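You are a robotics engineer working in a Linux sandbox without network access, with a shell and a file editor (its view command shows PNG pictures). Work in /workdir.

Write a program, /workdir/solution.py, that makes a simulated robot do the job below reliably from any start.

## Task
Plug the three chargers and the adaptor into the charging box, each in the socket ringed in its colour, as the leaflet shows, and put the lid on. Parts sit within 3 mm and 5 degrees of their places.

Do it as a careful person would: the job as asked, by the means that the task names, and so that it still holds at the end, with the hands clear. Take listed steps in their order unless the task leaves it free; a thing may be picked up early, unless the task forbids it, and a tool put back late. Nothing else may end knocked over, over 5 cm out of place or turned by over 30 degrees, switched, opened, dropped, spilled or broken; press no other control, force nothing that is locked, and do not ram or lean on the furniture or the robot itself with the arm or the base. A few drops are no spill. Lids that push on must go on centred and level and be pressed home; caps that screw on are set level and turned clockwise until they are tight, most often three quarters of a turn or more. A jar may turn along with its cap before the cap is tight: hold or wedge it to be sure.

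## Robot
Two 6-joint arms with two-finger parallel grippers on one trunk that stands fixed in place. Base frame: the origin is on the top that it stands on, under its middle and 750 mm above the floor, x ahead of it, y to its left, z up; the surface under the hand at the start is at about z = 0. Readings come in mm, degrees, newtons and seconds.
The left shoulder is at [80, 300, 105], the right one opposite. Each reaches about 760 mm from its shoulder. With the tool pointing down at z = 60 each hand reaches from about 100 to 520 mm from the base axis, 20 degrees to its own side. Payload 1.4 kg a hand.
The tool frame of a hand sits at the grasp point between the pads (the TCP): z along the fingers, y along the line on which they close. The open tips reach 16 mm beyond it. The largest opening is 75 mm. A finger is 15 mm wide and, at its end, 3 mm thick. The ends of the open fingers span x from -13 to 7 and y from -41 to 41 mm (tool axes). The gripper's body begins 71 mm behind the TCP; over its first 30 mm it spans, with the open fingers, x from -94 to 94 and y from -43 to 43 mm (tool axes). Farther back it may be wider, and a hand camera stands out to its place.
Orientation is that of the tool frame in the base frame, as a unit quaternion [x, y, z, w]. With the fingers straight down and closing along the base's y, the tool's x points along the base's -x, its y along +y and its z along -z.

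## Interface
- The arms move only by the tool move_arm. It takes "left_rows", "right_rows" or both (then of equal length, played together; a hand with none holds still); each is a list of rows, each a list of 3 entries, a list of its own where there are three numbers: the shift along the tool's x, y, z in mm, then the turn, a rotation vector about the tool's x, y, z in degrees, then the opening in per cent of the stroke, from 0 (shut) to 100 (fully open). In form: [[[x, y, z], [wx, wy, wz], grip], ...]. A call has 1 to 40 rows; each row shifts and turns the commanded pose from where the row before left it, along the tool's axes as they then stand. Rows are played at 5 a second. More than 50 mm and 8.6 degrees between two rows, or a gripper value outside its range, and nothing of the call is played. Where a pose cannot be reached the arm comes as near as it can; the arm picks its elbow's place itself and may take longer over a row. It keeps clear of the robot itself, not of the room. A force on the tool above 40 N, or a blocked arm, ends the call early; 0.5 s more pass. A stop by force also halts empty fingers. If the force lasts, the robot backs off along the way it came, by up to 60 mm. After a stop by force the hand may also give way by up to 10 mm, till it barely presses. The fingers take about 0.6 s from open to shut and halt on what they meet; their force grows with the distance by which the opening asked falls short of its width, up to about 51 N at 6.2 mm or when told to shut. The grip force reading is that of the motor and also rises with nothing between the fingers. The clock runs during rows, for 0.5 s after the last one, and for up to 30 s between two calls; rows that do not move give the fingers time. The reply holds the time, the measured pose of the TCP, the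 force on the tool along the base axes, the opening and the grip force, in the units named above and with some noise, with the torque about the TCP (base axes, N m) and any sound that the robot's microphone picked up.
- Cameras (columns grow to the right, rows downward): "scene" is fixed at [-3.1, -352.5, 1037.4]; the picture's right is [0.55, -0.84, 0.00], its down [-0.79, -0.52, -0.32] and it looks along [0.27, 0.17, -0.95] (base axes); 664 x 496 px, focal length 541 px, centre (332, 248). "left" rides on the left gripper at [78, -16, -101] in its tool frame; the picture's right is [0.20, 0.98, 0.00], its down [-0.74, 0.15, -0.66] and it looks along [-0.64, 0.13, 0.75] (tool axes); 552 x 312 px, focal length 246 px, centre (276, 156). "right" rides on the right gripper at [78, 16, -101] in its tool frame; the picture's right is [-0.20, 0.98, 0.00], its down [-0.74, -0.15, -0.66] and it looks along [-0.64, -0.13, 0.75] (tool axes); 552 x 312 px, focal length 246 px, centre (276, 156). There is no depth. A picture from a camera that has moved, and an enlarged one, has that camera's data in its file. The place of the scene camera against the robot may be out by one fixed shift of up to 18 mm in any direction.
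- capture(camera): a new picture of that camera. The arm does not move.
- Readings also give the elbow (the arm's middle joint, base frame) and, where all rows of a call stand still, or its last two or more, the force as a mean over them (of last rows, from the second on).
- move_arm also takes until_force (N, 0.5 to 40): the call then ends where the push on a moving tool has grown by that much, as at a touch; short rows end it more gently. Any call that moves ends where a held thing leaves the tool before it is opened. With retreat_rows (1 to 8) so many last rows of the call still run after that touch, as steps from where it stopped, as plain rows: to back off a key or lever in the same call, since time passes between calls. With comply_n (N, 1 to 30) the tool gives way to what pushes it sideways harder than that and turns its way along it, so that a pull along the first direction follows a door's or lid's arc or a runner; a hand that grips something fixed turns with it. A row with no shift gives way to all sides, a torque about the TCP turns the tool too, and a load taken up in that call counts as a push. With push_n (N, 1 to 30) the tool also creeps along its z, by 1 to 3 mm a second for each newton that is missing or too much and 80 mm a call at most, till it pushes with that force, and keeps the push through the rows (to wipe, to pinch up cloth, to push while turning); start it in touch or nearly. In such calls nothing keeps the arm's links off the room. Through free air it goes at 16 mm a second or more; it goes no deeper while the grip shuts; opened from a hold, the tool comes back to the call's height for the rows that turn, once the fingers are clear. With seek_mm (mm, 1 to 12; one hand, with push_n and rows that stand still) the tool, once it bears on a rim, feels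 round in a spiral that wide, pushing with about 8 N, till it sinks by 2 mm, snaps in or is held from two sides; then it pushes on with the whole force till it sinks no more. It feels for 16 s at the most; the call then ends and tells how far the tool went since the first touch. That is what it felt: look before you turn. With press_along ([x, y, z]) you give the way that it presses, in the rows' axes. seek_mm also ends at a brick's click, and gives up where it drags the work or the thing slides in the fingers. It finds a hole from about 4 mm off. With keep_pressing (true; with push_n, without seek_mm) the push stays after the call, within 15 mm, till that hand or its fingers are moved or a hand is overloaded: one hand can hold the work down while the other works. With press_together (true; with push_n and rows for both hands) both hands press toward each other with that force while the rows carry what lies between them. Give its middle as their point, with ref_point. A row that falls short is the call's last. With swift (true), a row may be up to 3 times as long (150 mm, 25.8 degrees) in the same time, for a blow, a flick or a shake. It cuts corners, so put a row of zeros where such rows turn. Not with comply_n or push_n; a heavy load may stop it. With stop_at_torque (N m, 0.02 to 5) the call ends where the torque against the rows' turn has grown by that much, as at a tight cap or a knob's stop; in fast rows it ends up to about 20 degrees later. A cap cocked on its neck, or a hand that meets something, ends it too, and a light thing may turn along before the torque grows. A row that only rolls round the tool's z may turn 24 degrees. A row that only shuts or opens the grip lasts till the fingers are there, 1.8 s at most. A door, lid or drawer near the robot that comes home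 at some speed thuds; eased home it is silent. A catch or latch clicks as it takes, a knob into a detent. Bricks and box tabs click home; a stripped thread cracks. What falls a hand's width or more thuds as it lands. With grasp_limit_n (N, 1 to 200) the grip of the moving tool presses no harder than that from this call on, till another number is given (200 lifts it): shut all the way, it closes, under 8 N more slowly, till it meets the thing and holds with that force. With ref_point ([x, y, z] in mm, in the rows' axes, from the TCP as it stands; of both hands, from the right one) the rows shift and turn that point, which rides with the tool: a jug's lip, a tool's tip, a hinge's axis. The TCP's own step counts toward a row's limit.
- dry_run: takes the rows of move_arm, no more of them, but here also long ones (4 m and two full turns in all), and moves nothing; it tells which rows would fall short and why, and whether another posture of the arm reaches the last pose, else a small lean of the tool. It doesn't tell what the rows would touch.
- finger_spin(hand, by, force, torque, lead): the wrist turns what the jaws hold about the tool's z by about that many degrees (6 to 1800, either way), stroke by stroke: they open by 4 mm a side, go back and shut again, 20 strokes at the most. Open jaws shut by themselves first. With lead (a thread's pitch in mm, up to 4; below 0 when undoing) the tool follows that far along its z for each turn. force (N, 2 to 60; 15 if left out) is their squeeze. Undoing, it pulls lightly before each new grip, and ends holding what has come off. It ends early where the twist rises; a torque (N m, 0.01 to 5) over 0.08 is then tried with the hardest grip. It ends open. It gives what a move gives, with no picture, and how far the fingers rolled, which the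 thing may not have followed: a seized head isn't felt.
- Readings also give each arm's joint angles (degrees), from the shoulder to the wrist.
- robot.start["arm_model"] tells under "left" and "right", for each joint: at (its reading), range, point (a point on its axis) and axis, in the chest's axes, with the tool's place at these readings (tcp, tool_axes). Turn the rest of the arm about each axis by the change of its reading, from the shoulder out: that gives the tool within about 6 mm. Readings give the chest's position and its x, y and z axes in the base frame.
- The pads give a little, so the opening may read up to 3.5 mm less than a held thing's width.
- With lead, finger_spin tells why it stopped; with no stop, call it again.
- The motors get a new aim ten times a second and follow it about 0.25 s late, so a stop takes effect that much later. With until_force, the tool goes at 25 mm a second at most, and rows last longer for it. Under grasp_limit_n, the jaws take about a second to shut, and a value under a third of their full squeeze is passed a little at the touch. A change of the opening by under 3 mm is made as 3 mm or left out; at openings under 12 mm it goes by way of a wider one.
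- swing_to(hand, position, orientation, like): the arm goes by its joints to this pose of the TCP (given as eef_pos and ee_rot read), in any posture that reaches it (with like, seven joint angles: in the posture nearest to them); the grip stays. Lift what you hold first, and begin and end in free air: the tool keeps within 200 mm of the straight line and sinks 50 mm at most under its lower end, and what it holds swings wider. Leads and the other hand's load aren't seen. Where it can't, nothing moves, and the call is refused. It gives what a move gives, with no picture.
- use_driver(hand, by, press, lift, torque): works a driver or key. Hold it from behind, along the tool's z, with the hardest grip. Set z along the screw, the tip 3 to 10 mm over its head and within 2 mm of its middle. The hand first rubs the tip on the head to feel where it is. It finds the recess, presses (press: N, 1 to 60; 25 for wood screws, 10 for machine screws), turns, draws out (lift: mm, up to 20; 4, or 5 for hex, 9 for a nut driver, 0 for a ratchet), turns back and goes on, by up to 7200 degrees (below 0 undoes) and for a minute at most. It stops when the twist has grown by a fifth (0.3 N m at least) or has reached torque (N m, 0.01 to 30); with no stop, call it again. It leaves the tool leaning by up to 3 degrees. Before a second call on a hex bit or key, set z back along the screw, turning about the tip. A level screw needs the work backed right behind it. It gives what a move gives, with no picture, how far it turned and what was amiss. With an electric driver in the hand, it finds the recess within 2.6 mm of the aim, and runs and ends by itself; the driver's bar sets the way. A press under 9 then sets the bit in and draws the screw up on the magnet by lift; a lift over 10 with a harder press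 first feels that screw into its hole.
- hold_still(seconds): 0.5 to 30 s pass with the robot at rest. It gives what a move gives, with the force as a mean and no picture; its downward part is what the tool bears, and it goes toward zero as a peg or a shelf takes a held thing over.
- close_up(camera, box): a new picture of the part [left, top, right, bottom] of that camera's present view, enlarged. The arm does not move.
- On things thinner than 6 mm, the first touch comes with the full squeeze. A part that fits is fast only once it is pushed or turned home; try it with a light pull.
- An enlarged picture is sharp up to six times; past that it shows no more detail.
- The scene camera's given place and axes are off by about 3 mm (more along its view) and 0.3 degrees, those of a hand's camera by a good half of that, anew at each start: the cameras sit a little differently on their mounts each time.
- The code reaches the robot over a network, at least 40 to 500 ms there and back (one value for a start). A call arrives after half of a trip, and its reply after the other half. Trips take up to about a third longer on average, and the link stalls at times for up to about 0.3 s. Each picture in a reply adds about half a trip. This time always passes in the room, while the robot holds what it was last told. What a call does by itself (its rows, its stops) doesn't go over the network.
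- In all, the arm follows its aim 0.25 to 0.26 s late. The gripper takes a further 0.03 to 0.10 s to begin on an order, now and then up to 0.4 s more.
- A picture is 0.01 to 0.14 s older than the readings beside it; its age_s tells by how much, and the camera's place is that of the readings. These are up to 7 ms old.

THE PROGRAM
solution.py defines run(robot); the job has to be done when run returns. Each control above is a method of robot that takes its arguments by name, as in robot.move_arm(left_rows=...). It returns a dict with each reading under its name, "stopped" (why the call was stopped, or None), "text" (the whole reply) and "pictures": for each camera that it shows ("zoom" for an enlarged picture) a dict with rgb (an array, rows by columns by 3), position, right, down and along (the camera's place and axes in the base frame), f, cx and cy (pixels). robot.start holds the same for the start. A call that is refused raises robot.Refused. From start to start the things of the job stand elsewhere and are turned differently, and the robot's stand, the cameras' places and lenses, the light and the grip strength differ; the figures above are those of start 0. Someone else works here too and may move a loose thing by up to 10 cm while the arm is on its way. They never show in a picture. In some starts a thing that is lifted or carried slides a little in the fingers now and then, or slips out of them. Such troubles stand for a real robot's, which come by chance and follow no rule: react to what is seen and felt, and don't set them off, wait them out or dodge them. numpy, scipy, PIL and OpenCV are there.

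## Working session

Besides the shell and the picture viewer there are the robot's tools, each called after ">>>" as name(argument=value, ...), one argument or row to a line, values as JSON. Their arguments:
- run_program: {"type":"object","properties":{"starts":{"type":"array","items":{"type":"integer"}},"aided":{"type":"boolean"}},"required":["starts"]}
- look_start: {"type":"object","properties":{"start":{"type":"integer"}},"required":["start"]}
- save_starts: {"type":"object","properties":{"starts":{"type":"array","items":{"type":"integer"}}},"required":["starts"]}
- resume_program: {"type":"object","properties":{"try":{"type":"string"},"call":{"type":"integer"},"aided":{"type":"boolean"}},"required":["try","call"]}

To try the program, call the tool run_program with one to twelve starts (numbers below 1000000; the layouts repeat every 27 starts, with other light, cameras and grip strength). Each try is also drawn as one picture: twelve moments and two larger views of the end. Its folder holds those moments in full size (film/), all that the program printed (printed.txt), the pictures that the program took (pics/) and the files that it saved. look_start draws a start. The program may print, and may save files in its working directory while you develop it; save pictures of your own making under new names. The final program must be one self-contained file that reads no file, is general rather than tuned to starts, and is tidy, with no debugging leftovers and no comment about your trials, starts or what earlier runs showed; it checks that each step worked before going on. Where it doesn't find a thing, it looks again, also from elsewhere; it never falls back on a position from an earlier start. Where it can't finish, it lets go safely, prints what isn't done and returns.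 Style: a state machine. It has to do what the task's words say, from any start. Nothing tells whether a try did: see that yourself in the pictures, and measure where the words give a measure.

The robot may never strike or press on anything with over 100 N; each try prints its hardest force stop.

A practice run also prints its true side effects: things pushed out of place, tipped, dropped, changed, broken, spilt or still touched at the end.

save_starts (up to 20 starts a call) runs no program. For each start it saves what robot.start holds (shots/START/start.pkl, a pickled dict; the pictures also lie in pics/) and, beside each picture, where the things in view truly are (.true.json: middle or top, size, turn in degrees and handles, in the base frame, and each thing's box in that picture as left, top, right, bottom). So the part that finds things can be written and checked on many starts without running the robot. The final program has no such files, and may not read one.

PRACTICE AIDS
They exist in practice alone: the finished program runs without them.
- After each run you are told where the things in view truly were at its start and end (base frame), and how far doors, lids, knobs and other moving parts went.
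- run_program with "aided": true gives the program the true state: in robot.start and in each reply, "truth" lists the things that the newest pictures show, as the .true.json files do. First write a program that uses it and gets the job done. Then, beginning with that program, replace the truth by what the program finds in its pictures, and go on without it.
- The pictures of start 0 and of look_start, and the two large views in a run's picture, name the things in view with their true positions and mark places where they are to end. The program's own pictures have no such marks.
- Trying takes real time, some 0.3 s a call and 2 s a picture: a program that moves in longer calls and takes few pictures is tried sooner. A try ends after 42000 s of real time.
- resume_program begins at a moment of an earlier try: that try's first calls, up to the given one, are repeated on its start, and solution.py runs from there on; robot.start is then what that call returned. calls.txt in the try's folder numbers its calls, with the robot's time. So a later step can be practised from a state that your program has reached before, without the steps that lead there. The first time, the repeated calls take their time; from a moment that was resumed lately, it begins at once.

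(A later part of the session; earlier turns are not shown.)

```bash
cd /workdir && sed -n 330,660p src/70_job.py
```

```text
            raise Setback(f"the fingers did not close on the {part.name} part")
        arm.held = part
        self.lift(arm, 35)
        self.check_hold()
        return self.bring

    def check_hold(self, view=None):
        """Make sure that the arm still holds its part, and measure how; returns whether it has slid."""
        arm = self.arm
        part, before = arm.held, arm.in_hand
        if arm.width() < self.grasp.width - 7:
            arm.held, part.pose = None, arm.tool() @ before
            self.lose(part, "has slipped out")
        if self.grasp.slack:
            return False
        if view is None:
            corners = part.corners(arm.tool() @ before)
            view = self.eyes.view(arm.side, np.vstack([corners + 10, corners - 10]))
        fit = self.eyes.held(arm, view, 1.0, 0.6)
        if fit.merit < Eyes.SURE or np.abs(fit.scores).max() > 2.5:
            wider = self.eyes.held(arm, view, 5.0, 8.0)
            if wider.merit > fit.merit + 0.06 and wider.made_out():
                fit, arm.gripped = wider, inverse(arm.tool()) @ wider.pose
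        if fit.made_out():
            arm.in_hand = inverse(arm.tool()) @ fit.pose
            if isinstance(part, Plug) and not part.symmetric:
                self.weigh_ends(self.eyes.sign_of_pins(fit))
        distance, angle = gap(before, arm.in_hand)
        return distance > 4 or angle > 5

    def weigh_ends(self, sign):
        """Add to or take from the trust in which way round the held plug is."""
        arm = self.arm
        arm.held.trust = min(arm.held.trust + sign, 0.8)
        if arm.held.trust < -0.1:
            arm.held.trust = -arm.held.trust
            arm.gripped, arm.in_hand = arm.gripped @ arm.held.end_for_end, arm.in_hand @ arm.held.end_for_end

    # ------------------------------------------------------------ putting it down

    def bring(self):
        """Choose where the held part goes next."""
        grasp = Grasp(inverse(self.arm.in_hand), self.grasp.width, slack=self.grasp.slack)
        may_end = self.part is not self.world.lid or not self.world.box.in_doubt
        for *effort, fair in Regrasps.EFFORTS[:-1]:
            self.plan = Regrasps(self.world, self.part, *effort)
            cost, self.station = self.plan.next_station(self.arm, grasp, may_end)
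            if cost < fair - 1.5:
                break
        if not np.isfinite(cost):
            raise Setback(f"there is no place to take the {self.part.name} part to")
        if not self.commit(self.hand_for(self.station.pose)):
            return self.bring
        self.seat = inverse(self.world.box.pose) @ self.station.pose
        return {"socket": self.insert, "rim": self.cover}.get(self.station.kind, self.set_down)

    def set_down(self):
        """Stand the held plug in the holder's slot, or lay the held part on the table."""
        arm, part, holder, where = self.arm, self.part, self.world.holder, self.station.pose
        in_holder = self.station.kind == "holder"
        if in_holder:
            place = inverse(holder.pose) @ where
            spot = carry(where, list(itertools.product((-25, 25), (-12, 12), (1,))))
            self.look_at(arm, spot, (180, 210, 250), arm.solve(self.hand_for(where)))
            self.follow(holder, 6, 1.5)
            where = holder.pose @ place
        self.hover(self.hand_for(where), PIN_LENGTH + 14)
        if self.check_hold():
            return self.bring
        if in_holder:
            self.refine(holder, 1, 0.3, where[:3, 3])
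            where = self.feel_for_slot(holder.pose @ place)
        else:
            arm.settle(self.hand_for(where, 20 + self.grasp.slack), 1.5, 2)
        arm.line(self.hand_for(where, -5), 2.5, until_force=8)
        if self.height_over(where) > (9 if in_holder else 13 + self.grasp.slack):
            raise Setback(f"the {part.name} part met something on its way down")
        self.let_go(4.5, 45)
        part.pose = where
        self.count_setback(f"the {part.name} part gets no nearer to its place", 0.5)
        return self.choose

    def height_over(self, where):
        return (self.arm.tool() @ self.arm.in_hand - where)[2, 3]

    def feel_for_slot(self, where):
        """Dip the pins lightly, a little to either side if they meet a rail; returns the pose that they enter."""
        for aside in (0, 3.5, -3.5, 7, -7):
            tried = where @ shift(y=aside)
            self.arm.settle(self.hand_for(tried, PIN_LENGTH + 5), 0.8)
            for height in (PIN_LENGTH - 4, 7):  # the first step takes up the joints' friction
                if self.arm.line(self.hand_for(tried, height), 2.5, until_force=6):
                    break
            if self.height_over(tried) < PIN_LENGTH - 6:
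                return tried
            self.arm.relax()
            self.lift(self.arm, 12)
        raise Setback(f"the {self.part.name} plug does not find the holder's slot")

    def aim(self, seat):
        """Measure the held plug and the box in one picture; returns the plug's height over its seat."""
        arm, box = self.arm, self.world.box
        body = arm.held.solids(arm.tool() @ arm.in_hand)[0]
        around = np.vstack([body.corners(), carry(box.pose @ seat, Block((-75, -35, 0), (75, 35, 0)).corners())])
        view = self.eyes.view(arm.side, around)
        self.check_hold(view)
        self.measure_box(view)
        return (inverse(box.pose @ seat) @ arm.tool() @ arm.in_hand)[2, 3]

    def insert(self):
        """Bring the pins into their holes by sight."""
        arm, box = self.arm, self.world.box
        seat, before = self.seat, arm.in_hand
        top = self.hover(self.hand_for(box.pose @ seat), PIN_LENGTH + 55)
        self.aim(seat)
        if gap(before, arm.in_hand)[1] > 5:
            return self.bring
        arm.settle(self.hand_for(box.pose @ seat, top - 3), 1.5, 2)
        arm.settle(self.hand_for(box.pose @ seat, min(top - 3, PIN_LENGTH + 22)), 1.0, 2, 8)
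        heights = (12, 6, 2)
        for aside in ((0, 0), (0, 0), (0, 1.5), (0, -1.5), (1.5, 0), (-1.5, 0)):
            for height in heights:
                self.aim(seat)
                arm.settle(self.hand_for(box.pose @ seat @ shift(*aside), PIN_LENGTH + height), 0.8, 3, 5)
            self.link.sounds = ""
            arm.line(self.hand_for(box.pose @ seat @ shift(*aside)), 3, until_force=10)
            if self.aim(seat) < PIN_LENGTH - 3:
                return self.push_home
            self.lift(arm, 18)
            heights = (6, 2)
        if not self.part.symmetric:
            self.weigh_ends(-0.5)
        raise Setback(f"the {self.part.name} plug does not find its holes")

    def bear_down(self, point, hardest):
        """Push straight down with a point of the tool, ever harder or till something snaps in; then ease off."""
        arm = self.arm
        rest, lead, force = arm.aimed, push_lead(arm.joints(), point), 0.0
        forces = np.linspace(0, 1.7 * hardest, 24)
        most = forces[np.cumprod(arm.allows(rest + forces[1:, None] * lead)).sum()]
        while "snap" not in self.link.sounds and arm.push() < hardest - 2 and force < most:
            force = min(force + min(8, 1.2 * (hardest - arm.push())), most)
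            if arm.steer(rest + force * lead, 4):
                return
        arm.steer(rest, 6)

    def push_home(self):
        """Push the plug till it snaps in; one that wedges in the grip is left to be pressed from above."""
        try:
            self.bear_down(self.arm.in_hand[:3, 3], 32)
        finally:
            self.let_go(2.5, 45)
        return self.check_plug

    def check_plug(self):
        """See that the plug stands in its socket, all the way down."""
        plug, box = self.part, self.world.box
        plug.pose = box.pose @ self.seat
        snapped = "snap" in self.link.sounds
        fit = self.eyes.track(self.arm.side, plug, (0.5, 0.5, 4 if snapped else 8), 1.0)
        proud = (fit.pose - plug.pose)[2, 3]
        if fit.edges()[1] < 0.5:
            self.lose(plug, "is not in its socket")
        if proud > (4.0 if snapped else 1.5):
            plug.pose = shift(z=proud) @ plug.pose
            return self.press_top
        self.world.plugged_in(plug, self.seat)
        return self.next_part

    def press_top(self):
        """Press a plug that stands proud of its socket home with the shut fingers."""
        plug, seat = self.part, self.world.box.pose @ self.seat
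        self.count_setback(f"the {plug.name} plug does not go home")
        presses = top_presses(plug)
        costs = {arm: grasp_costs(self.world, arm, plug, [Station("top", seat)], presses)[0] + 3 * (arm is not self.arm)
                 for arm in self.arms.values()}
        arm = self.arm = min(costs, key=lambda arm: costs[arm].min())
        if not np.isfinite(costs[arm].min()):
            raise Setback(f"the top of the {plug.name} plug is out of reach")
        frame = presses[costs[arm].argmin()].frame
        self.calibrate(arm)
        self.hover(plug.pose @ frame, 40)
        self.attempt = seat @ frame
        self.follow(plug, 2, 1)
        arm.set_opening(0)
        arm.settle(shift(z=10) @ plug.pose @ frame, 1.0, 3, 8)
        self.link.sounds = ""
        arm.line(shift(z=-8) @ plug.pose @ frame, 3, until_force=8)
        self.bear_down((0, 0, FINGER_TIP), 36)
        arm.relax()
        self.lift(arm, 45)
        arm.set_opening(STROKE)
        self.refine(self.world.box, 1.5, 0.4)
        return self.check_plug

    def rock(self, reach):
        """Slide the lid to and fro over the rim under a light push, so that its lip can drop in."""
        arm = self.arm
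        lead = 8 * push_lead(arm.joints(), arm.in_hand[:3, 3])
        ways = [(0, 0), (0, 1), (0, -1), (0, 0), (1, 0), (-1, 0), (0, 0)]
        shifts = np.array([pose(None, self.station.pose[:3, :2] @ way * reach) for way in ways])
        corners = arm.solve(shifts @ arm.tool(arm.aimed)) + lead
        corners = [arm.aimed, *corners[arm.allows(corners)], arm.aimed]
        arm.play(np.vstack([np.linspace(a, b, 6)[1:] for a, b in zip(corners[:-1], corners[1:])]))

    def lid_miss(self, where):
        """How far a pose of the lid lies beside its seat, and how high its highest corner is over it."""
        plate = self.world.lid.blocks[0].corners()
        misses = carry(where, plate) - carry(self.station.pose, plate)
        return np.linalg.norm(misses.mean(0)[:2]), misses[:, 2].mean(), misses[:, 2].max()

    def cover(self):
        """Lower the lid onto the box, work its lip inside the rim and press it home."""
        arm, where = self.arm, self.station.pose
        self.link.sounds = ""
        self.hover(self.hand_for(where), 45)
        if self.check_hold():
            return self.bring
        for reach in (5, 7, 9):
            arm.settle(self.hand_for(where, 25), 1.5, 2, 8)
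            self.check_hold()
            arm.settle(self.hand_for(where, LID_LIP + 5), 0.6, 4, 5)
            arm.line(self.hand_for(where, 2), 3, until_force=10)
            arm.line(self.hand_for(where, 0), 3, until_force=10)
            self.rock(reach)
            aside, height, _ = self.lid_miss(arm.tool() @ arm.in_hand)
            if aside < 4 and height < 1.5:
                break
            if reach < 9:
                self.lift(arm, 20)
        self.bear_down(arm.in_hand[:3, 3], 20)
        self.let_go(8, 30)
        return self.check_lid

    def check_lid(self):
        """See that the lid lies on the box, centred and level."""
        lid = self.part
        fit = self.eyes.track(self.arm.side, lid, (2, 2, 2.5), (1.5, 0.8, 0.8))
        self.world.box.in_doubt = True
        if not fit.made_out():
            self.lose(lid, "is not on the box")
        lid.pose = fit.pose
        aside, _, highest = self.lid_miss(lid.pose)
        if aside > 4.5 or highest > 3.8:
            raise Setback("the lid does not lie flat on the box")
        return self.next_part

    def next_part(self):
        self.waiting.pop(0)
        self.world.shunned, self.setbacks = [], 0
        return self.choose

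    # ------------------------------------------------------------ setbacks and the end

    def count_setback(self, what, weight=1.0):
        """Count a try that is made again without a new beginning."""
        self.setbacks += weight
        if self.setbacks >= self.PATIENCE:
            raise Setback(what)

    def recover(self, setback):
        """The state that follows a setback."""
        self.inspected_by = None
        if isinstance(setback, Blocked):
            self.world.table.keep_off = min(self.world.table.keep_off + 15, 60)
        if self.setbacks < self.PATIENCE:
            self.setbacks += 1
            return self.withdraw
        print(f"Giving up: {setback}.")
        return self.last_resorts.pop(0)

    def withdraw(self):
        """Get the hands clear of whatever they were at."""
        for arm in self.arms.values():
            arm.relax()
            if arm.held is None and arm.opening == 0:
                arm.set_opening(arm.width() + 9)
            self.lift(arm, max(0, 130 - arm.tool()[2, 3]))
            if arm.held is not None:
                self.check_hold()
        if self.attempt is not None:
            self.world.shunned.append((self.arm, self.attempt, 1.5))
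        self.attempt = None
        return self.choose

    def put_back(self):
        """Return what is in the hand to where it was taken."""
        arm = self.arm
        self.withdraw()
        if arm and arm.held:
            self.travel(arm, arm.solve(self.hand_for(arm.held.pose, 35)))
        return self.lay_down

    def lay_down(self):
        """Lower what is in the hand onto whatever lies under it, and let go."""
        arm = self.arm
        if arm and arm.held:
            lowest = arm.held.corners(arm.tool() @ arm.in_hand)[:, 2].min()
            arm.line(shift(z=-lowest - 5) @ arm.tool(), 4, until_force=6)
            self.let_go(4.5, 60)
        return self.finish

    def finish(self):
        for arm in self.arms.values():
            self.park(arm)
        return self.report

    def report(self):
        if self.waiting:
            print("Not done: " + ", ".join(f"the {part.name} part" for part in self.waiting) + ".")
        return None


def run(robot):
    job = Job(robot)
    state = job.begin
    while state:
        try:
            state = state()
        except Setback as setback:
            state = job.recover(setback)
```

```bash
cd /workdir && cat src/35_things.py src/40_arm.py && cat dev/snap.py dev/tail.py dev/resume.sh
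```

```text
# ---------------------------------------------------------------- the things

PIN_LENGTH, PIN_SPACING, PIN_RADIUS = 19.0, 19.0, 2.0
BOX_HEIGHT, STRIP_TOP, RAIL_TOP = 82.0, 34.5, 27.0
RING_RADII, HOLE_RADIUS = (16.2, 21.0), 3.0
LID_LIP, LID_TOP, HANDLE_TOP, HANDLE_WIDTH = 6.0, 10.0, 35.0, 12.0
SOCKETS = {"blue": 88.0, "black": 36.0, "pink": -16.0, "grey": -68.0}  # in the leaflet's order


class Thing:
    """A rigid thing made of blocks; pose is None until it has been seen.

    Its marks are flat rings: (middle, inner radius, outer radius, paint).
    """

    def __init__(self, name, blocks, spacing, marks=()):
        self.name, self.blocks, self.spacing, self.marks = name, blocks, spacing, marks
        self.pose = self.last_pose = self.first_pose = None
        self.middle = np.zeros(3)
        self.not_at = []  # places where something else was taken for it
        self.hunches = []  # merits and places of fits too weak to count
        self.in_doubt = True  # till it has been seen from close by

    def centre(self):
        return carry(self.pose, self.middle)

    def corners(self, at=None):
        return np.vstack([block.corners() for block in self.solids(at)])

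    def solids(self, at=None):
        return [block.at(self.pose if at is None else at) for block in self.blocks]

    def surface(self, spacing=9.0):
        """Points along the blocks' edges, to test the thing when it is carried."""
        points = []
        for block in self.blocks:
            ticks = [np.linspace(-h, h, max(2, int(2 * h / spacing) + 1)) for h in block.half]
            grid = np.array(list(itertools.product(*ticks)))
            points.append(carry(block.frame, grid[(np.abs(grid) >= block.half - 1e-6).sum(1) >= 2]))
        return np.vstack(points)


class Plug(Thing):
    """Origin between the pins' roots, x along the pair of pins, pins along -z."""

    def __init__(self, name, width, depth, height, overhang=0.0):
        size, middle = np.array([width, depth, height]), np.array([-overhang, 0, height / 2])
        pins = [Block((x - PIN_RADIUS, -PIN_RADIUS, -PIN_LENGTH), (x + PIN_RADIUS, PIN_RADIUS, 0), PIN_RADIUS)
                for x in (-PIN_SPACING / 2, PIN_SPACING / 2)]
        super().__init__(name, [Block(middle - size / 2, middle + size / 2, 3.0, name)] + pins, 2.0)
        self.size, self.middle, self.symmetric = size, middle, overhang == 0
        self.end_for_end = shift(-2 * overhang) @ turn("z", 180)  # leaves its body as it is
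        self.trust = 0.0  # in which end has the pins

    def resting(self, face, x, y, yaw, floor=0.0):
        """Its pose with a face of LIES on a level floor and its body's middle over x, y."""
        turned = turn("z", yaw) @ LIES[face]
        height = floor + np.abs(turned[2, :3]) @ self.size / 2
        return shift(x, y, height) @ turned @ pose(None, -self.middle)

    def face(self):
        return max(LIES, key=lambda name: LIES[name][2, :3] @ self.pose[2, :3])


LIES = {"back": turn("x", 90), "front": turn("x", -90), "left": turn("y", -90),
        "right": turn("y", 90), "top": turn("x", 180), "bottom": np.eye(4)}


def make_plugs():
    return [Plug("blue", 34, 26, 34), Plug("black", 40, 34, 42),
            Plug("pink", 36, 28, 38), Plug("grey", 66, 40, 36, overhang=16.0)]


def make_box():
    """Origin under its middle, y along the row of sockets toward the blue one."""
    walls = [Block((x, -130, 0), (x + 3, 130, BOX_HEIGHT), 0.5) for x in (-55, 52)]
    walls += [Block((-52, y, 0), (52, y + 3, BOX_HEIGHT), 0.5) for y in (-130, 127)]
    marks = [((0, y, STRIP_TOP), *RING_RADII, name) for name, y in SOCKETS.items()]
    marks += [((0, y + s * PIN_SPACING / 2, STRIP_TOP), 0, HOLE_RADIUS, None)
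              for y in SOCKETS.values() for s in (-1, 1)]
    return Thing("box", walls + [Block((-25.5, -102, 0), (25.5, 118, STRIP_TOP), 1.0, "white")], 4.5, marks)


def make_holder():
    """Origin under its middle, x along the slot."""
    rails = [Block((-140, y, 4), (140, y + 20, RAIL_TOP), 0.5, "brown") for y in (-24.25, 4.25)]
    return Thing("holder", rails + [Block((-140, -30, 0), (140, 30, 4), 0.5)], 3.5)


def make_lid():
    """Origin under its middle, x along its length."""
    return Thing("lid", [
        Block((-131, -56, LID_LIP), (131, 56, LID_TOP), 0.5, "pale"),
        Block((-45, -HANDLE_WIDTH / 2, LID_TOP), (45, HANDLE_WIDTH / 2, HANDLE_TOP), 2.0, "brown")], 3.0)


def make_feet():
    """The plates that the arms stand on."""
    return Thing("feet", [Block((x - 36, y - 100, 0), (x + 36, y + 100, 4), 0.5) for x, y, _ in BASES.values()], 3.0)


# ---------------------------------------------------------------- moving an arm

class Arm:
    """One arm: its calibrated kinematics, what it holds, and its moves."""

    # Doubt about the joints' zeros, the base's place and lean, and the camera's place.
    DOUBT = np.r_[np.radians([2.0] * 6), 10, 10, 4, np.radians([0.4, 0.4, 0.05]), 1.2, 1.2, 1.2]

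    def __init__(self, link, side):
        self.link, self.side = link, side
        self.errors, self.sightings = np.zeros(len(self.DOUBT)), []
        self.opening = STROKE
        self.held = None
        self.gripped = self.in_hand = None  # the held thing's pose as it was taken, and as last seen
        self.home = self.upright(50 if side == "left" else -20)
        self.aimed = self.joints()  # the command, as joint readings

    @staticmethod
    def upright(yaw):
        """Joint readings with the hand drawn in, high over the table."""
        return np.radians([yaw, -10, 8, 85, 0, 0])

    def reading(self, name):
        return self.link.readings[f"{self.side}_{name}"]

    def width(self):
        return float(self.reading("width"))

    def joints(self):
        read = pose(Rotation.from_quat(self.reading("ee_rot")).as_matrix(), self.reading("eef_pos"))
        return solve_joints(pose(None, -BASES[self.side]) @ read)

    def base(self, errors=None):
        return nudged(pose(None, BASES[self.side]), (self.errors if errors is None else errors)[6:12])

    def mount(self, errors=None):
        return pose(None, (self.errors if errors is None else errors)[12:]) @ camera_mount(self.side)

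    def tool(self, q=None, errors=None):
        """Where the tool truly is at these joint readings."""
        errors = self.errors if errors is None else errors
        return self.base(errors) @ link_frames((self.joints() if q is None else q) + errors[:6])[3]

    def solve(self, tool):
        return solve_joints(inverse(self.base()) @ tool) - self.errors[:6]

    def forget(self):
        self.errors, self.sightings = np.zeros(len(self.DOUBT)), []

    def calibrate(self, camera):
        """Refit the arm's errors, given where its camera truly is now."""
        self.sightings.append((self.joints(), camera))
        q = np.array([joints for joints, _ in self.sightings])
        seen = np.array([where for _, where in self.sightings])

        def misfit(scaled):
            errors = scaled * self.DOUBT
            tools, true = self.tool(q, errors), seen @ inverse(self.mount(errors))
            turns = Rotation.from_matrix(true[:, :3, :3] @ np.swapaxes(tools[:, :3, :3], 1, 2))
            misses = np.c_[(true - tools)[:, :3, 3] / 1.0, np.degrees(turns.as_rotvec()) / 0.3]
            return np.r_[(misses / (1 + misses ** 2 / 9) ** 0.25).ravel(), scaled]

        self.errors = least_squares(misfit, self.errors / self.DOUBT).x * self.DOUBT

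    def balls(self, q, opening):
        """Centres (n, m, 3) and radii (m) of the balls of hand and links; the links come last."""
        *links, tool = [self.base() @ frame for frame in link_frames(np.atleast_2d(q) + self.errors[:6])]
        parts = [(tool, hand_balls(self.side, opening))] + list(zip(links[::-1], LINK_BALLS[::-1]))
        return (np.concatenate([carry(frame, balls[:, :3]) for frame, balls in parts], 1),
                np.concatenate([balls[:, 3] for _, balls in parts]))

    def load(self):
        """Points on what the hand holds, in the tool's frame, or None."""
        return None if self.held is None else carry(self.in_hand, self.held.surface())

    def grip_value(self):
        return float(np.clip(100 * self.opening / STROKE, 0, 100))

    def rows(self, path):
        """A path of joint readings as steps of the tool from the present command."""
        tools = link_frames(np.vstack([self.aimed, path]))[3]
        steps = inverse(tools[:-1]) @ tools[1:]
        turns = np.degrees(Rotation.from_matrix(steps[:, :3, :3]).as_rotvec())
        return [[step[:3, 3].round(3).tolist(), twist.round(3).tolist(), self.grip_value()]
                for step, twist in zip(steps, turns)]

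    def play(self, path, **options):
        """Command a path of joint readings, one row each; returns why it stopped early, or None."""
        rows = self.rows(path)
        for first in range(0, len(rows), 40):
            stopped = self.link.move(self.side, rows[first:first + 40], **options)
            self.aimed = self.joints() if stopped else path[:first + 40][-1]
            if stopped:
                return stopped
        return None

    def go(self, path):
        """Move through free air along a path that begins where the arm is."""
        stopped = self.play(np.vstack([in_rows([self.aimed, self.joints()])[:-1], path]))
        self.aimed = self.joints()
        if stopped:
            raise (Setback if "left the tool" in stopped else Blocked)(f"the {self.side} arm was {stopped}")

    def set_opening(self, opening):
        self.opening = min(opening, STROKE)
        self.play([self.aimed] * 3)

    def line(self, goal, pace=20.0, **options):
        """Move the command straight on by as much as the tool lacks of a pose, by pace mm a row."""
        distance, angle = gap(self.tool(), goal)
        count = math.ceil(max(distance / pace, angle / 6, 1))
        start, step = self.tool(self.aimed), offset(self.tool(), goal)
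        path = self.solve(np.array([nudged(start, step * k / count) for k in range(1, count + 1)]))
        if joint_margin(path[-1]) < -4 or np.isnan(path).any():
            raise Setback(f"the {self.side} arm cannot reach its aim")
        stopped = self.play(np.vstack([path, path[-1]]), **options)
        if gap(self.tool(self.aimed), self.tool())[0] > 16 and np.linalg.norm(self.reading("wrist_force")) < 4:
            self.aimed = self.joints()  # the robot has cut the command short
        return stopped

    def settle(self, goal, within=1.0, tries=4, pace=20.0):
        """Move to a pose and make up for the joints' friction, which is worst in height."""
        for _ in range(tries):
            miss = offset(self.tool(), goal)
            if np.linalg.norm(miss * (1, 1, 0.4, 40, 40, 60)) < within:
                break
            stopped = self.line(goal, pace)
            if stopped:
                raise Setback(f"the {self.side} arm was stopped: {stopped}")
        if gap(self.tool(), goal)[0] > 9:
            raise Setback(f"the {self.side} arm stays short of its aim")

    def margin(self, q):
        """How far joint readings lie inside what the arm can and may do, in degrees or mm."""
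        return np.minimum(joint_margin(q), leave_to_go(self.side, np.nan_to_num(q)))

    def headroom(self, tool, most):
        """How far, up to `most`, the tool can rise straight from a pose."""
        heights = np.linspace(most, min(most, 30), 10)
        fine = self.margin(self.solve(np.array([shift(z=height) @ tool for height in heights]))) > 0.5
        return heights[fine.argmax() if fine.any() else -1]

    def allows(self, goals):
        """Ask the robot to which of these joint readings it would go."""
        lead_in = np.linspace(self.aimed, goals[0], 7)[1:-1]
        return self.link.in_reach(self.side, self.rows(np.vstack([lead_in, goals])))[len(lead_in):]

    def steer(self, q, rows):
        """Move the command evenly to joint readings, whether or not the tool can follow."""
        rows = max(rows, len(in_rows([self.aimed, q])))
        return self.play(np.vstack([np.linspace(self.aimed, q, rows + 1)[1:], q, q]))

    def relax(self):
        """Take back what was commanded beyond where the tool has got to."""
        self.steer(self.joints(), 2)

    def push(self):
        """The force with which the tool bears down."""
        return float(self.reading("wrist_force")[2])


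class Link:
    """The calls to the robot, its newest readings, and what it has heard."""

    def __init__(self, robot):
        self.robot, self.sounds = robot, ""
        self.readings = {name: value for name, value in robot.start.items() if name != "pictures"}

    def move(self, side, rows, **options):
        try:
            reply = self.robot.move_arm(**{f"{side}_rows": rows}, **options)
        except self.robot.Refused as refusal:
            raise Setback(f"a move was refused: {refusal}") from None
        self.readings.update(reply)
        self.sounds += "".join(line for line in reply["text"].splitlines() if line.startswith("heard"))
        return reply["stopped"]

    def in_reach(self, side, rows):
        """For each row, whether the robot would get there."""
        try:
            short = re.search(r"short: row ([\d, ]+)", self.robot.dry_run(**{f"{side}_rows": rows})["text"])
        except self.robot.Refused as refusal:
            raise Setback(f"a dry run was refused: {refusal}") from None
        numbers = re.findall(r"\d+", short[1]) if short else []
        return np.array([str(k + 1) not in numbers for k in range(len(rows))])

    def picture(self, camera, box=None):
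        if box is None:
            return self.robot.capture(camera=camera)["pictures"][camera]
        return self.robot.close_up(camera=camera, box=box)["pictures"]["zoom"]


import sys,pickle,zlib,io; sys.path.insert(0,'/workdir/dev')
import sol; from sol import *
np.set_printoptions(precision=1,suppress=True,linewidth=170)
def load(path):
    class U(pickle.Unpickler):
        def persistent_load(s,i): return None if i=='robot' else getattr(sol,i)
    job,n,calls,truth=U(io.BytesIO(zlib.decompress(open(path,'rb').read()))).load(); t=job.world.table
    if not hasattr(t,'known'): t.known=t.side; t.keep_off=12
    if not hasattr(job.world,'chance'): job.world.chance=np.random.default_rng(0)
    job.truth=truth; return job
def tilt(T): return round(math.degrees(math.atan2(T[2,0],-T[2,2])))
def chain(job,p=None):
    w=job.world; p=p or job.part; keep=p.pose; out=''
    r=Regrasps(w,p,True,0,False)
    for k in range(5):
        c,arm,g=r.first_grasp()
        if not np.isfinite(c): out+=' NONE'; break
        c2,stn=r.next_station(arm,g); c0=grasp_costs(w,arm,p,[Station('table',p.pose)],[g])[0,0]; c1=grasp_costs(w,arm,p,[stn],[g])[0,0]
        out+=f"\n ({c:.1f}) {arm.side[0].upper()} w{g.width} {tilt(p.pose@g.frame)}[{c0:.1f}] > {stn.kind} {stn.pose[:2,3].round()} yaw {heading(stn.pose):.0f} {tilt(stn.pose@g.frame)}[{c1:.1f}] q{np.degrees(arm.solve(stn.pose@g.frame)).round()}"; p.pose=stn.pose
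        if stn.final: break
    p.pose=keep; return out
if __name__=='__main__':
    for f in sys.argv[1:]: print(f,chain(load(f)))


# ======================================================= dev hooks
import pickle as _pk, time as _time, traceback as _tb, functools as _ft, os as _os
np.set_printoptions(precision=1,suppress=True,linewidth=200)
_NAMES={'blue':'blue charger','black':'black charger','pink':'pink charger','grey':'grey adaptor','box':'charging box','holder':'charger holder','lid':'charging box lid'}
_S=dict(truth={},calls=0,job=None,log=[],n=0,state='',fits=[],pic=None)
def _true(thing):
    t=_S['truth'].get(_NAMES.get(thing.name))
    if t is None: return None
    if isinstance(thing,Plug): return np.array(t['centre'])
    return np.array(t['centre'])*[1,1,0]
def _mid(thing,P): return carry(P,(thing.middle[0],0,(thing.size[2]-19)/2)) if isinstance(thing,Plug) else P[:3,3]
def _log(*a): _S['log'].append(f"[{_S['calls']}] "+' '.join(str(x) for x in a))
class _Robot:
    def __init__(s,r): s.r=r; s.start=r.start; s.Refused=r.Refused; s.note(r.start)
    def note(s,rep):
        for t in rep.get('truth') or []: _S['truth'][t['name']]=t
    def __getattr__(s,n):
        def f(**k):
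            rep=getattr(s.r,n)(**k); _S['calls']+=1; s.note(rep)
            if n=='move_arm':
                o={a:b for a,b in k.items() if 'rows' not in a}; side='left' if 'left_rows' in k else 'right'
                txt=[l for l in rep['text'].split('\n') if not l.startswith(('left','right','chest','clock','stops so far'))]
                if rep['stopped'] or o or txt or abs(rep[side+'_wrist_force'][2])>9: _log('   move',o,np.array(rep[side+'_wrist_force']),np.array(rep[side+'_ft_torque'])*10,txt)
            if n=='dry_run' and 'short' in rep['text']: _log('   dry',rep['text'][:150])
            return rep
        return f
def _draw(f,tag):
    v=f.view; im=v.rgb.clip(0,255).astype(np.uint8); im=cv2.resize(im,None,fx=1.5,fy=1.5,interpolation=cv2.INTER_CUBIC)
    for p,w in zip((f.sketch.pixels+.5)*1.5-.5,f.sketch.weights): cv2.circle(im,tuple((p*16).clip(-1e6,1e6).astype(int).tolist()),15,(0,255,0) if w>.5 else (255,255,0),-1,cv2.LINE_AA,4)
    cv2.imwrite(f'f{_S["calls"]:03d}_{tag}.jpg',im[:,:,::-1],[1,88])
def _ev(f):
    k=f.sketch; P=f.pose[None]; w,st=k.strength(P,0,slice(None)); x=''
    if isinstance(f.thing,Plug): n,ps=f.pins(); x=f' ha{k.likeness(P,[k.halo])[0]:.2f} pin{n:.0f}/{ps:.2f}'
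    return f'm{f.merit:.2f} sh{w[0]/k.whole:.2f} st{st[0]:.2f} li{k.likeness(P,k.patches)[0]:.2f}'+x
def _report(f,tag):
    if f is None: _log(' ',tag,'none'); return
    if getattr(f,'told',0): return
    f.told=1; t=_true(f.thing); e='' if t is None else _mid(f.thing,f.pose)-t; o=offset(f.start,f.pose)
    _log(' ',tag,f.thing.name,_ev(f),'moved',o[:3],np.degrees(o[3:]),'err',e,*(['true',_S['truth'][_NAMES[f.thing.name]]['centre'],_S['truth'][_NAMES[f.thing.name]].get('tilt')] if f.held and t is not None else []))
    _draw(f,f'{tag}_{f.thing.name}')
    v=f.view; _S['fits'].append(dict(call=_S['calls'],tag=tag,name=f.thing.name,pic=v.picture,cam=v.pose,wood=v.wood0,fingers=v.fingers,balls=v.balls0,start=f.start,doubt=f.doubt.parts,others=[(b.half,b.radius,b.frame) for b in f.others],held=f.held,pose=f.pose,truth=_S['truth'].get(_NAMES.get(f.thing.name))))
_vi=View.__init__
def _vinit(s,picture,camera,wood,fingers=(),balls=()):
    _vi(s,picture,camera,wood,fingers,balls); s.picture={k:picture[k] for k in('rgb','f','cx','cy')}; s.wood0=wood; s.balls0=balls
View.__init__=_vinit
_depth=[0]
def _wrap(cls,name,after):
    old=getattr(cls,name)
    @_ft.wraps(old)
    def new(s,*a,**k):
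        _depth[0]+=1
        try: r=old(s,*a,**k)
        finally: _depth[0]-=1
        after(s,r,*a); return r
    setattr(cls,name,new)
_wrap(Eyes,'identify',lambda s,r,*a:_report(r,'identify'))
_wrap(Fit,'polish',lambda s,r,*a:_depth[0]==0 and _report(r,'held' if r.held else 'fit'))
def _settled(s,r,goal,*a):
    o=offset(s.tool(),goal); _log('   settle',o[:3],np.degrees(o[3:]))
_old_settle=Arm.settle
def _settle(s,goal,*a,**k):
    c=_S['calls']; _old_settle(s,goal,*a,**k); o=offset(s.tool(),goal); _log('   settle',_S['calls']-c,o[:3],np.degrees(o[3:]))
Arm.settle=_settle
_old_cal=Arm.calibrate
def _cal(s,c):
    before=offset(s.tool(),c@inverse(s.mount())); _old_cal(s,c); _log('   cal',np.degrees(s.joints()).round(),'pre',before[:3],np.degrees(before[3:]))
    if len(s.sightings)==6: _log('   errors',np.degrees(s.errors[:6]),s.errors[6:9],np.degrees(s.errors[9:12]),s.errors[12:],'res',np.array([gap(s.tool(q)@s.mount(),c) for q,c in s.sightings]).T.tolist().__repr__()[:0],np.array([gap(s.tool(q)@s.mount(),c) for q,c in s.sightings]).max(0))
Arm.calibrate=_cal
_olm=Job.lid_miss
def _lm(s,w):
    r=_olm(s,w); _log('   lid_miss',np.array(r),_S['truth']['charging box lid']['centre'],_S['truth']['charging box']['centre']); return r
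Job.lid_miss=_lm
def _tilt(T): return round(math.degrees(math.atan2(T[2,0],-T[2,2])))
_print=print
def print(*a,**k): _log(*a); _print(*a,**k) if str(a[0])[0]!=' ' else None
import io as _io, zlib as _z, base64 as _b64
_SNAP=None
class _P(_pk.Pickler):
    def persistent_id(s,o):
        if isinstance(o,_Robot): return 'robot'
        if isinstance(o,type) and o.__module__==Job.__module__: return o.__name__
def _snap(job,n):
    b=_io.BytesIO(); _P(b).dump((job,n,_S['calls'],_S['truth'])); open(f'snap_{_S["calls"]:03d}_{n}.bin','wb').write(_z.compress(b.getvalue()))
def _unsnap(data,robot):
    class U(_pk.Unpickler):
        def persistent_load(s,i): return robot if i=='robot' else globals()[i]
    return U(_io.BytesIO(_z.decompress(data))).load()
def run(robot):
    t0=_time.time(); robot=_Robot(robot)
    if _SNAP:
        job,n,_S['calls'],_S['truth']=_unsnap(_b64.b64decode(_SNAP),robot); state=getattr(job,n)
        if '_patch' in globals(): state=_patch(job) or state
    else: job=Job(robot); state=job.begin
    _S['job']=job
    try:
        while state:
            n=state.__name__; x=''
            if n=='take': x=f'{job.part.name} {job.arm.side} w{job.grasp.width} tilt {_tilt(job.part.pose@job.grasp.frame)} q{np.degrees(job.arm.solve(job.part.pose@job.grasp.frame)).round()}'
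            if n in('set_down','insert','cover'): x=f'{job.station.kind} {job.station.pose[:3,3].round()} tilt {_tilt(job.hand_for(job.station.pose))} q{np.degrees(job.arm.solve(job.hand_for(job.station.pose))).round()}'
            _snap(job,n); _log('==',n,x,f"t={job.link.readings['clock']:.0f} real={_time.time()-t0:.0f}")
            try: state=state()
            except Setback as setback:
                _log('!! SETBACK',setback); _print('setback',n,setback,end='; '); state=job.recover(setback)
    except Exception: _log(_tb.format_exc()); _print(_tb.format_exc()[-300:])
    finally:
        open('log.txt','w').write('\n'.join(_S['log'])+'\n'); _pk.dump(_S['fits'],open('fits.pkl','wb'))
#!/bin/bash
# usage: dev/resume.sh runs/010_start1/snap_048_insert.bin [extra.py] -> builds solution.py that resumes from this snapshot
cd /workdir; echo "_SNAP='$(base64 -w0 $1)'" > /tmp/snap.py; shift; ./build.sh dev/tail.py /tmp/snap.py "$@"
```

```bash
cd /workdir && cat src/55_eyes.py
```

```text
# ---------------------------------------------------------------- finding things

CELL = 4.0
GRID = np.stack(np.meshgrid(np.arange(-140, 760, CELL), np.arange(-1000, 900, CELL), [0.0], indexing="ij"), -1)[:, :, 0]


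def in_sight(view, height):
    """Which cells of the table a view shows well, at a height over it."""
    points = GRID + (0, 0, height)
    return view.shows(points) & (unit(view.eye - points)[..., 2] > 0.36)


def from_above(view, paint, height):
    """A paint's likeness over the table's cells, as though all lay at one height."""
    return view.sample(view.likeness(paint), view.project(GRID + (0, 0, height)))


class TableMap:
    """Where bare wood has been seen, and where it ends at the leaflet and at the wall on the right."""

    LEAFLET_SLOPE = 0.42  # mm that it leans back for each mm of height
    BESIDE = BASES["right"][1] - 120  # the right arm stands in at least this much free space

    def __init__(self):
        self.bare, self.plain = np.zeros((2,) + GRID.shape[:2], bool)
        self.far = np.full(GRID.shape[1], GRID[-1, 0, 0])
        self.side, self.known = GRID[0, 0, 1], self.BESIDE  # y of the wall, and of the last wood in sight
        self.keep_off = 12.0

    def note(self, view, solids):
        """Add what a view shows; returns the cells that it shows bare."""
        seen = in_sight(view, 0)
        for block in solids:
            seen[seen] &= ~block.hides(view.eye, GRID[seen], -8.0)
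        bare = ndimage.binary_opening(seen & (from_above(view, "wood", 0) > 0.5), iterations=2)
        islands, _ = ndimage.label(bare)
        bare &= np.bincount(islands.ravel())[islands] * CELL ** 2 > 6000
        self.bare |= bare
        self.plain |= seen & (from_above(view, "plain", 0) > 0.5)
        ahead = GRID[:, 0, 0] > 330
        far = self.first_wall(self.plain[ahead], self.bare[ahead], GRID[ahead, 0, 0])
        self.far = ndimage.minimum_filter1d(ndimage.median_filter(far, 25), 13)
        beside = GRID[0, :, 1] < self.BESIDE
        along = (GRID[:, 0, 0] > 0) & (GRID[:, 0, 0] < 400)
        plain, wood = (cells[along][:, beside].T[::-1] for cells in (self.plain, self.bare))
        places = GRID[0, beside, 1][::-1]
        self.side = np.percentile(self.first_wall(plain, wood, places), 70)
        self.known = np.percentile(np.where(wood, places[:, None], self.BESIDE).min(0), 20)
        return bare

    @staticmethod
    def first_wall(plain, bare, places):
        """For each column, the first place from which on it is white or grey instead of wood."""
        coming = [ndimage.uniform_filter1d(cells.astype(float), 25, 0, origin=-12) for cells in (plain, bare)]
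        wall = plain & ~bare & (coming[0] > 0.25) & (coming[1] < 0.08)
        return np.where(wall.any(0), places[wall.argmax(0)], places[-1])

    def inside(self, points):
        """How far points lie inside the leaflet and the wall, as far as these have been seen."""
        far = np.interp(points[..., 1], GRID[0, :, 1], self.far)
        return np.minimum(0.92 * (far + self.LEAFLET_SLOPE * points[..., 2] - points[..., 0]),
                          points[..., 1] - self.side)

    def room(self, points):
        """Room for an arm: the wall may begin wherever the wood in sight ends."""
        return np.minimum(self.inside(points), points[..., 1] - max(self.side, self.known) - self.keep_off)

    def ends_unseen(self, points):
        """Whether the wood in sight ends near some points, though no wall has been seen there."""
        return self.known > self.side + 30 and points[:, 1].min() < self.known + 260

    def is_bare(self, points):
        rows, columns = ((points[:, :2] - GRID[0, 0, :2]) / CELL).round().astype(int).T
        return self.bare[rows.clip(0, len(GRID) - 1), columns.clip(0, GRID.shape[1] - 1)].mean() > 0.9

    def bare_spots(self, radius):
        bare = ndimage.distance_transform_edt(ndimage.binary_closing(self.bare, iterations=2)) * CELL > radius
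        return GRID[::5, ::5][bare[::5, ::5], :2]


def likely_spots(view, thing, free, count):
    """Poses from above (x, y, yaw) at which the view's colours best match the thing's."""
    small = isinstance(thing, Plug)
    rest = thing.resting("back", 0, 0, 0) if small else np.eye(4)
    parts = [(block.paint, block.corners().min(0), block.corners().max(0), 1.0)
             for block in thing.solids(rest) if block.paint]
    parts += [(paint, np.subtract(middle, outer), np.add(middle, (outer, outer, 0)), 1.5)
              for middle, _, outer, paint in thing.marks if paint in ("blue", "pink")]
    reach = int(max(np.abs([low[:2], high[:2]]).max() for _, low, high, _ in parts) / CELL) + 9
    cells = np.moveaxis(np.mgrid[-reach:reach + 1, -reach:reach + 1], 0, -1) * CELL
    yaws = range(0, 180, 45) if small else range(0, 360 if thing.marks else 180, 5)
    matches = np.zeros((len(yaws),) + GRID.shape[:2], np.float32)
    for paint, low, high, weight in parts:
        height = high[2] * (0.7 if small else 1)
        layer = np.where(in_sight(view, height), from_above(view, paint, height), np.float32(0.05))
        for match, yaw in zip(matches, yaws):
            local = cells @ turn("z", yaw)[:2, :2]
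            beyond = np.maximum(low[:2] - local, local - high[:2]).max(-1)
            inner, rim = beyond <= 0, np.abs(beyond - (25 if small else 10)) < 6
            match += weight * cv2.filter2D(layer, -1, inner / inner.sum() - rim / rim.sum())
    best = np.where(free, matches.max(0), 0)
    if small:
        wooden = in_sight(view, 0) * np.maximum(from_above(view, "wood", 0), from_above(view, "brown", 0))
        best *= np.minimum(0.3 + 1.5 * cv2.filter2D(wooden, -1, rim / rim.sum()), 1)
    peaks = np.argwhere((best == ndimage.maximum_filter(best, 11)) & (best > 0.12))
    peaks = sorted(map(tuple, peaks), key=lambda cell: -best[cell])[:count]
    return [(*GRID[cell][:2], yaws[matches[(slice(None),) + cell].argmax()]) for cell in peaks]


class Eyes:
    """The cameras: takes views, and finds the world's things in them."""

    SURE, LIKELY, PLAUSIBLE, FAINT = 0.55, 0.46, 0.38, 0.2  # merits of a fit

    def __init__(self, link, world):
        self.link, self.world = link, world
        pictures = link.robot.start["pictures"]
        self.lenses = {name: (p["f"], (p["cx"], p["cy"]), np.array(p["rgb"].shape[1::-1])) for name, p in pictures.items()}
        self.woods = {name: wood_tone(picture["rgb"]) for name, picture in pictures.items()}
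        scene = pictures["scene"]
        axes = Rotation.from_matrix(np.c_[scene["right"], scene["down"], scene["along"]])
        self.scene_pose = pose(axes.as_matrix(), scene["position"])

    def register(self):
        """Correct the scene camera's place by where it sees the arms' feet."""
        fit = Fit(self.view("scene"), make_feet(), np.eye(4), Doubt(shift(60), 10, 0.3)).scatter(3000).polish()
        if fit.merit > 0.05:
            self.scene_pose = inverse(fit.pose) @ self.scene_pose

    def camera_pose(self, camera):
        arm = self.world.arms.get(camera)
        return arm.tool() @ arm.mount() if arm else self.scene_pose

    def view(self, camera, around=None, sharpest=3.0):
        """A new view, enlarged round some points to `sharpest` pixels a mm at the most."""
        where, (f, centre, size), box = self.camera_pose(camera), self.lenses[camera], None
        if around is not None:
            local = carry(inverse(where), around)
            pixels = (f * local[:, :2] / np.maximum(local[:, 2:], 20) + centre).clip(0, size)
            part = max((np.ptp(pixels, axis=0) / size).max(), f / abs(local[:, 2].mean()) / sharpest, 0.18)
            if part < 0.85:
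                corner = ((pixels.min(0) + pixels.max(0) - part * size) / 2).clip(0, size - part * size)
                box = np.r_[corner, corner + part * size].round().astype(int).tolist()
        fingers, balls = [], []
        for arm in self.world.arms.values():
            centres, radii = arm.balls(arm.joints(), arm.width())
            balls += [(*BASES[arm.side][:2], z, 45) for z in (30, 90)]
            if arm.side == camera:
                fingers = [carry(arm.tool(), piece) for piece in finger_outlines(arm.width())]
            else:
                balls += np.c_[centres[0], radii + 6][radii > 4].tolist()
        return View(self.link.picture(camera, box), where, self.woods[camera], fingers, balls)

    def doubt(self, camera, frame, shifts, turns):
        """Doubt about a thing in a frame of its own, with that about the camera's pose."""
        doubt = Doubt(frame, shifts, turns)
        if camera not in self.world.arms:
            return doubt.also(frame, (3, 3, 7), 0.4)
        arm = self.world.arms[camera]
        looseness = (10.0, 6.0, 3.5, 2.5, 1.8, 1.4, 1.0)[min(len(arm.sightings), 6)]
        return doubt.also(arm.tool(), 1.3 * looseness, 0.35 * looseness)

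    def others(self, thing):
        """The blocks that may hide a thing."""
        blocks = [block for other in self.world.things([thing]) for block in other.solids()]
        for arm in self.world.arms.values():
            if arm.held not in (None, thing):
                blocks += arm.held.solids(arm.tool() @ arm.in_hand)
        return blocks

    def grounded(self, fit):
        """A fit's pose, slid along the line of sight till the thing rests on what lies under it."""
        thing, where, eye = fit.thing, fit.pose, fit.view.eye
        if isinstance(thing, Plug):
            seen, lowest = carry(where, thing.middle), thing.solids(where)[0].corners()[:, 2].min()
            floors = [0.0, STRIP_TOP if self.world.over_box(seen) else RAIL_TOP if where[2, 2] > 0.9 else 0.0]
            rise = min((floor - lowest for floor in floors), key=abs)
        elif where[2, 3] > BOX_HEIGHT / 2:
            return where
        else:
            seen, rise = where[:3, 3] + (0, 0, 20), -where[2, 3]
            where = standing(*where[:2, 3], heading(where), where[2, 3])
        return pose(None, (seen - eye) * rise / (seen[2] - eye[2])) @ where

    def fit(self, camera, view, thing, start, shifts, turns):
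        """An unrefined fit, doubtful about level axes through the thing's middle."""
        middle = carry(start, thing.middle)
        frame = standing(*middle[:2], heading(start), middle[2])
        return Fit(view, thing, start, self.doubt(camera, frame, shifts, turns), self.others(thing))

    def plug_guesses(self, view, plug, point, faces):
        """Resting poses of a plug whose middle lies on the ray through a point."""
        ray, holder = point - view.eye, self.world.holder

        def on_ray(height):
            return view.eye + ray * (height - view.eye[2]) / ray[2]

        floors = [0.0] + [STRIP_TOP] * self.world.over_box(on_ray(50))
        guesses = []
        for face, floor in itertools.product(faces, floors):
            spot = on_ray(carry(plug.resting(face, 0, 0, 0, floor), plug.middle)[2])
            guesses += [plug.resting(face, *spot[:2], yaw, floor) for yaw in range(0, 360, 15)]
        if len(floors) > 1:
            guesses += [shift(z=proud) @ self.world.seats(plug)[0] for proud in (0, 5, 10, 15)]
        if holder.pose is not None:
            x, y, _ = carry(inverse(holder.pose), on_ray(RAIL_TOP + plug.middle[2]))
            if abs(y) < 25 and abs(x) < 150:
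                guesses += [holder.pose @ plug.resting("bottom", x, 0, yaw, RAIL_TOP)
                            for yaw in ((0,) if plug.symmetric else (0, 180))]
        return guesses

    @staticmethod
    def want_of_proof(fit):
        """The merit that a plug's fit loses where too little is seen to tell it from a plain block."""
        count, strength = fit.pins()
        hidden = max(0.0, 0.45 - fit.edges()[0] / fit.sketch.whole)
        if count > 8:
            return hidden + 0.4 * max(0.0, 0.6 - strength)
        return hidden + (0.0 if fit.pose[2, 2] > 0.9 else 0.08)

    def identify(self, camera, plug, point, odd_poses=False):
        """The best fit of a plug near a point, whichever way it lies."""
        view = self.view(camera, Block(point - 48, point + 48).corners(), 2.4)
        rounds = [("back",) if plug.symmetric else ("back", "front")] + [("left", "right", "top")] * odd_poses
        best = None
        for faces in rounds:
            fits = [self.fit(camera, view, plug, guess, (5, 5, 0.3), (0.5, 0.5, 6)).scatter(150)
                    for guess in self.plug_guesses(view, plug, point, faces)]
            fits = sorted(fits, key=lambda fit: -fit.merit)[:8]
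            fits = [self.fit(camera, view, plug, fit.pose, (2, 2, 0.3), (0.5, 0.5, 3)).polish() for fit in fits]
            for fit in sorted(fits, key=lambda fit: -fit.merit)[:3]:
                leaning = self.fit(camera, view, plug, fit.pose, 3, (7, 7, 4)).scatter(900).polish()
                leaning.merit -= 0.05 if self.world.room_for(plug, leaning.pose) < 8 else 0.15
                fits.append(leaning)
            for fit in fits:
                fit.merit -= self.want_of_proof(fit)
            best = max(fits + [best] * bool(best), key=lambda fit: fit.merit)
            if best.merit > self.SURE:
                break
        return best

    def locate(self, camera, thing, guess, shifts, turns):
        """The fit of a big thing near a guess."""
        around = thing.corners(guess)
        view = self.view(camera, np.vstack([around + shifts * 3, around - shifts * 3]))
        return self.fit(camera, view, thing, guess, (shifts, shifts, 0.1), (0.1, 0.1, turns)).scatter(3000).polish()

    def lid_on_rim(self, camera, view):
        """The fit of a lid that has fallen onto the box, or None."""
        lid = self.world.lid
        if lid.last_pose is None or lid.last_pose[2, 3] < BOX_HEIGHT / 2:
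            return None
        fit = None
        guess = standing(*lid.last_pose[:2, 3], heading(lid.last_pose), BOX_HEIGHT)
        for shifts, turns in ((15, 8), (4, 4)):
            fit = self.fit(camera, view, lid, fit.pose if fit else guess, shifts, turns).scatter(9000).polish()
        return fit if fit.merit > self.LIKELY else None

    def search(self, camera, view, thing, odd_poses=False):
        """The best fit of a thing anywhere in a view, or None."""
        if thing is self.world.lid and (fit := self.lid_on_rim(camera, view)):
            return fit
        best = None
        free = self.world.table.inside(GRID) > 5
        taken = [other.solids()[0] for other in self.world.things([thing]) if isinstance(other, Plug)]
        for block in taken + FIXTURES[:-1]:
            free &= block.distance(GRID + (0, 0, 20)) > 5
        for place in thing.not_at:
            free &= np.linalg.norm(GRID[..., :2] - place[:2], axis=-1) > 35
        for x, y, yaw in likely_spots(view, thing, free, 6 if isinstance(thing, Plug) else 3):
            if isinstance(thing, Plug):
                fit = self.identify(camera, thing, np.array([x, y, 0.7 * thing.size[1]]), odd_poses)
            else:
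                fit = self.locate(camera, thing, standing(x, y, yaw), 9, 2.5)
            if fit.merit > (best.merit if best else self.PLAUSIBLE):
                best = fit
            elif fit.merit > self.FAINT:
                thing.hunches.append((fit.merit, *carry(fit.pose, thing.middle)[:2]))
            if fit.merit > self.SURE:
                break
        return best

    def track(self, camera, thing, shifts, turns, near=None):
        """The fit of a thing that should be where it was, in a view of it or of the part near a point."""
        around = thing.corners() if near is None else Block(near - 70, near + 70).corners()
        view = self.view(camera, np.vstack([around + 12, around - 12]))
        return self.fit(camera, view, thing, thing.pose, shifts, turns).scatter(900).polish()

    def held(self, arm, view, shifts, turns):
        """The fit of what an arm holds; the fingers leave it free only in their own plane."""
        doubt = Doubt(arm.tool() @ shift(z=8), (shifts, 0.7, shifts), (0.8, turns, 0.8))
        return Fit(view, arm.held, arm.tool() @ arm.gripped, doubt, self.others(arm.held), True).scatter(900).polish()

    @staticmethod
    def sign_of_pins(fit):
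        """Above 0 where a held plug's pins are at the end that its fit has them, below 0 where they are not."""
        other = Fit(fit.view, fit.thing, fit.pose @ fit.thing.end_for_end, fit.doubt, fit.others, True)
        return sum(sign * (strength - 0.4) for sign, (count, strength) in ((1, fit.pins()), (-1, other.pins()))
                   if count > 12)
```

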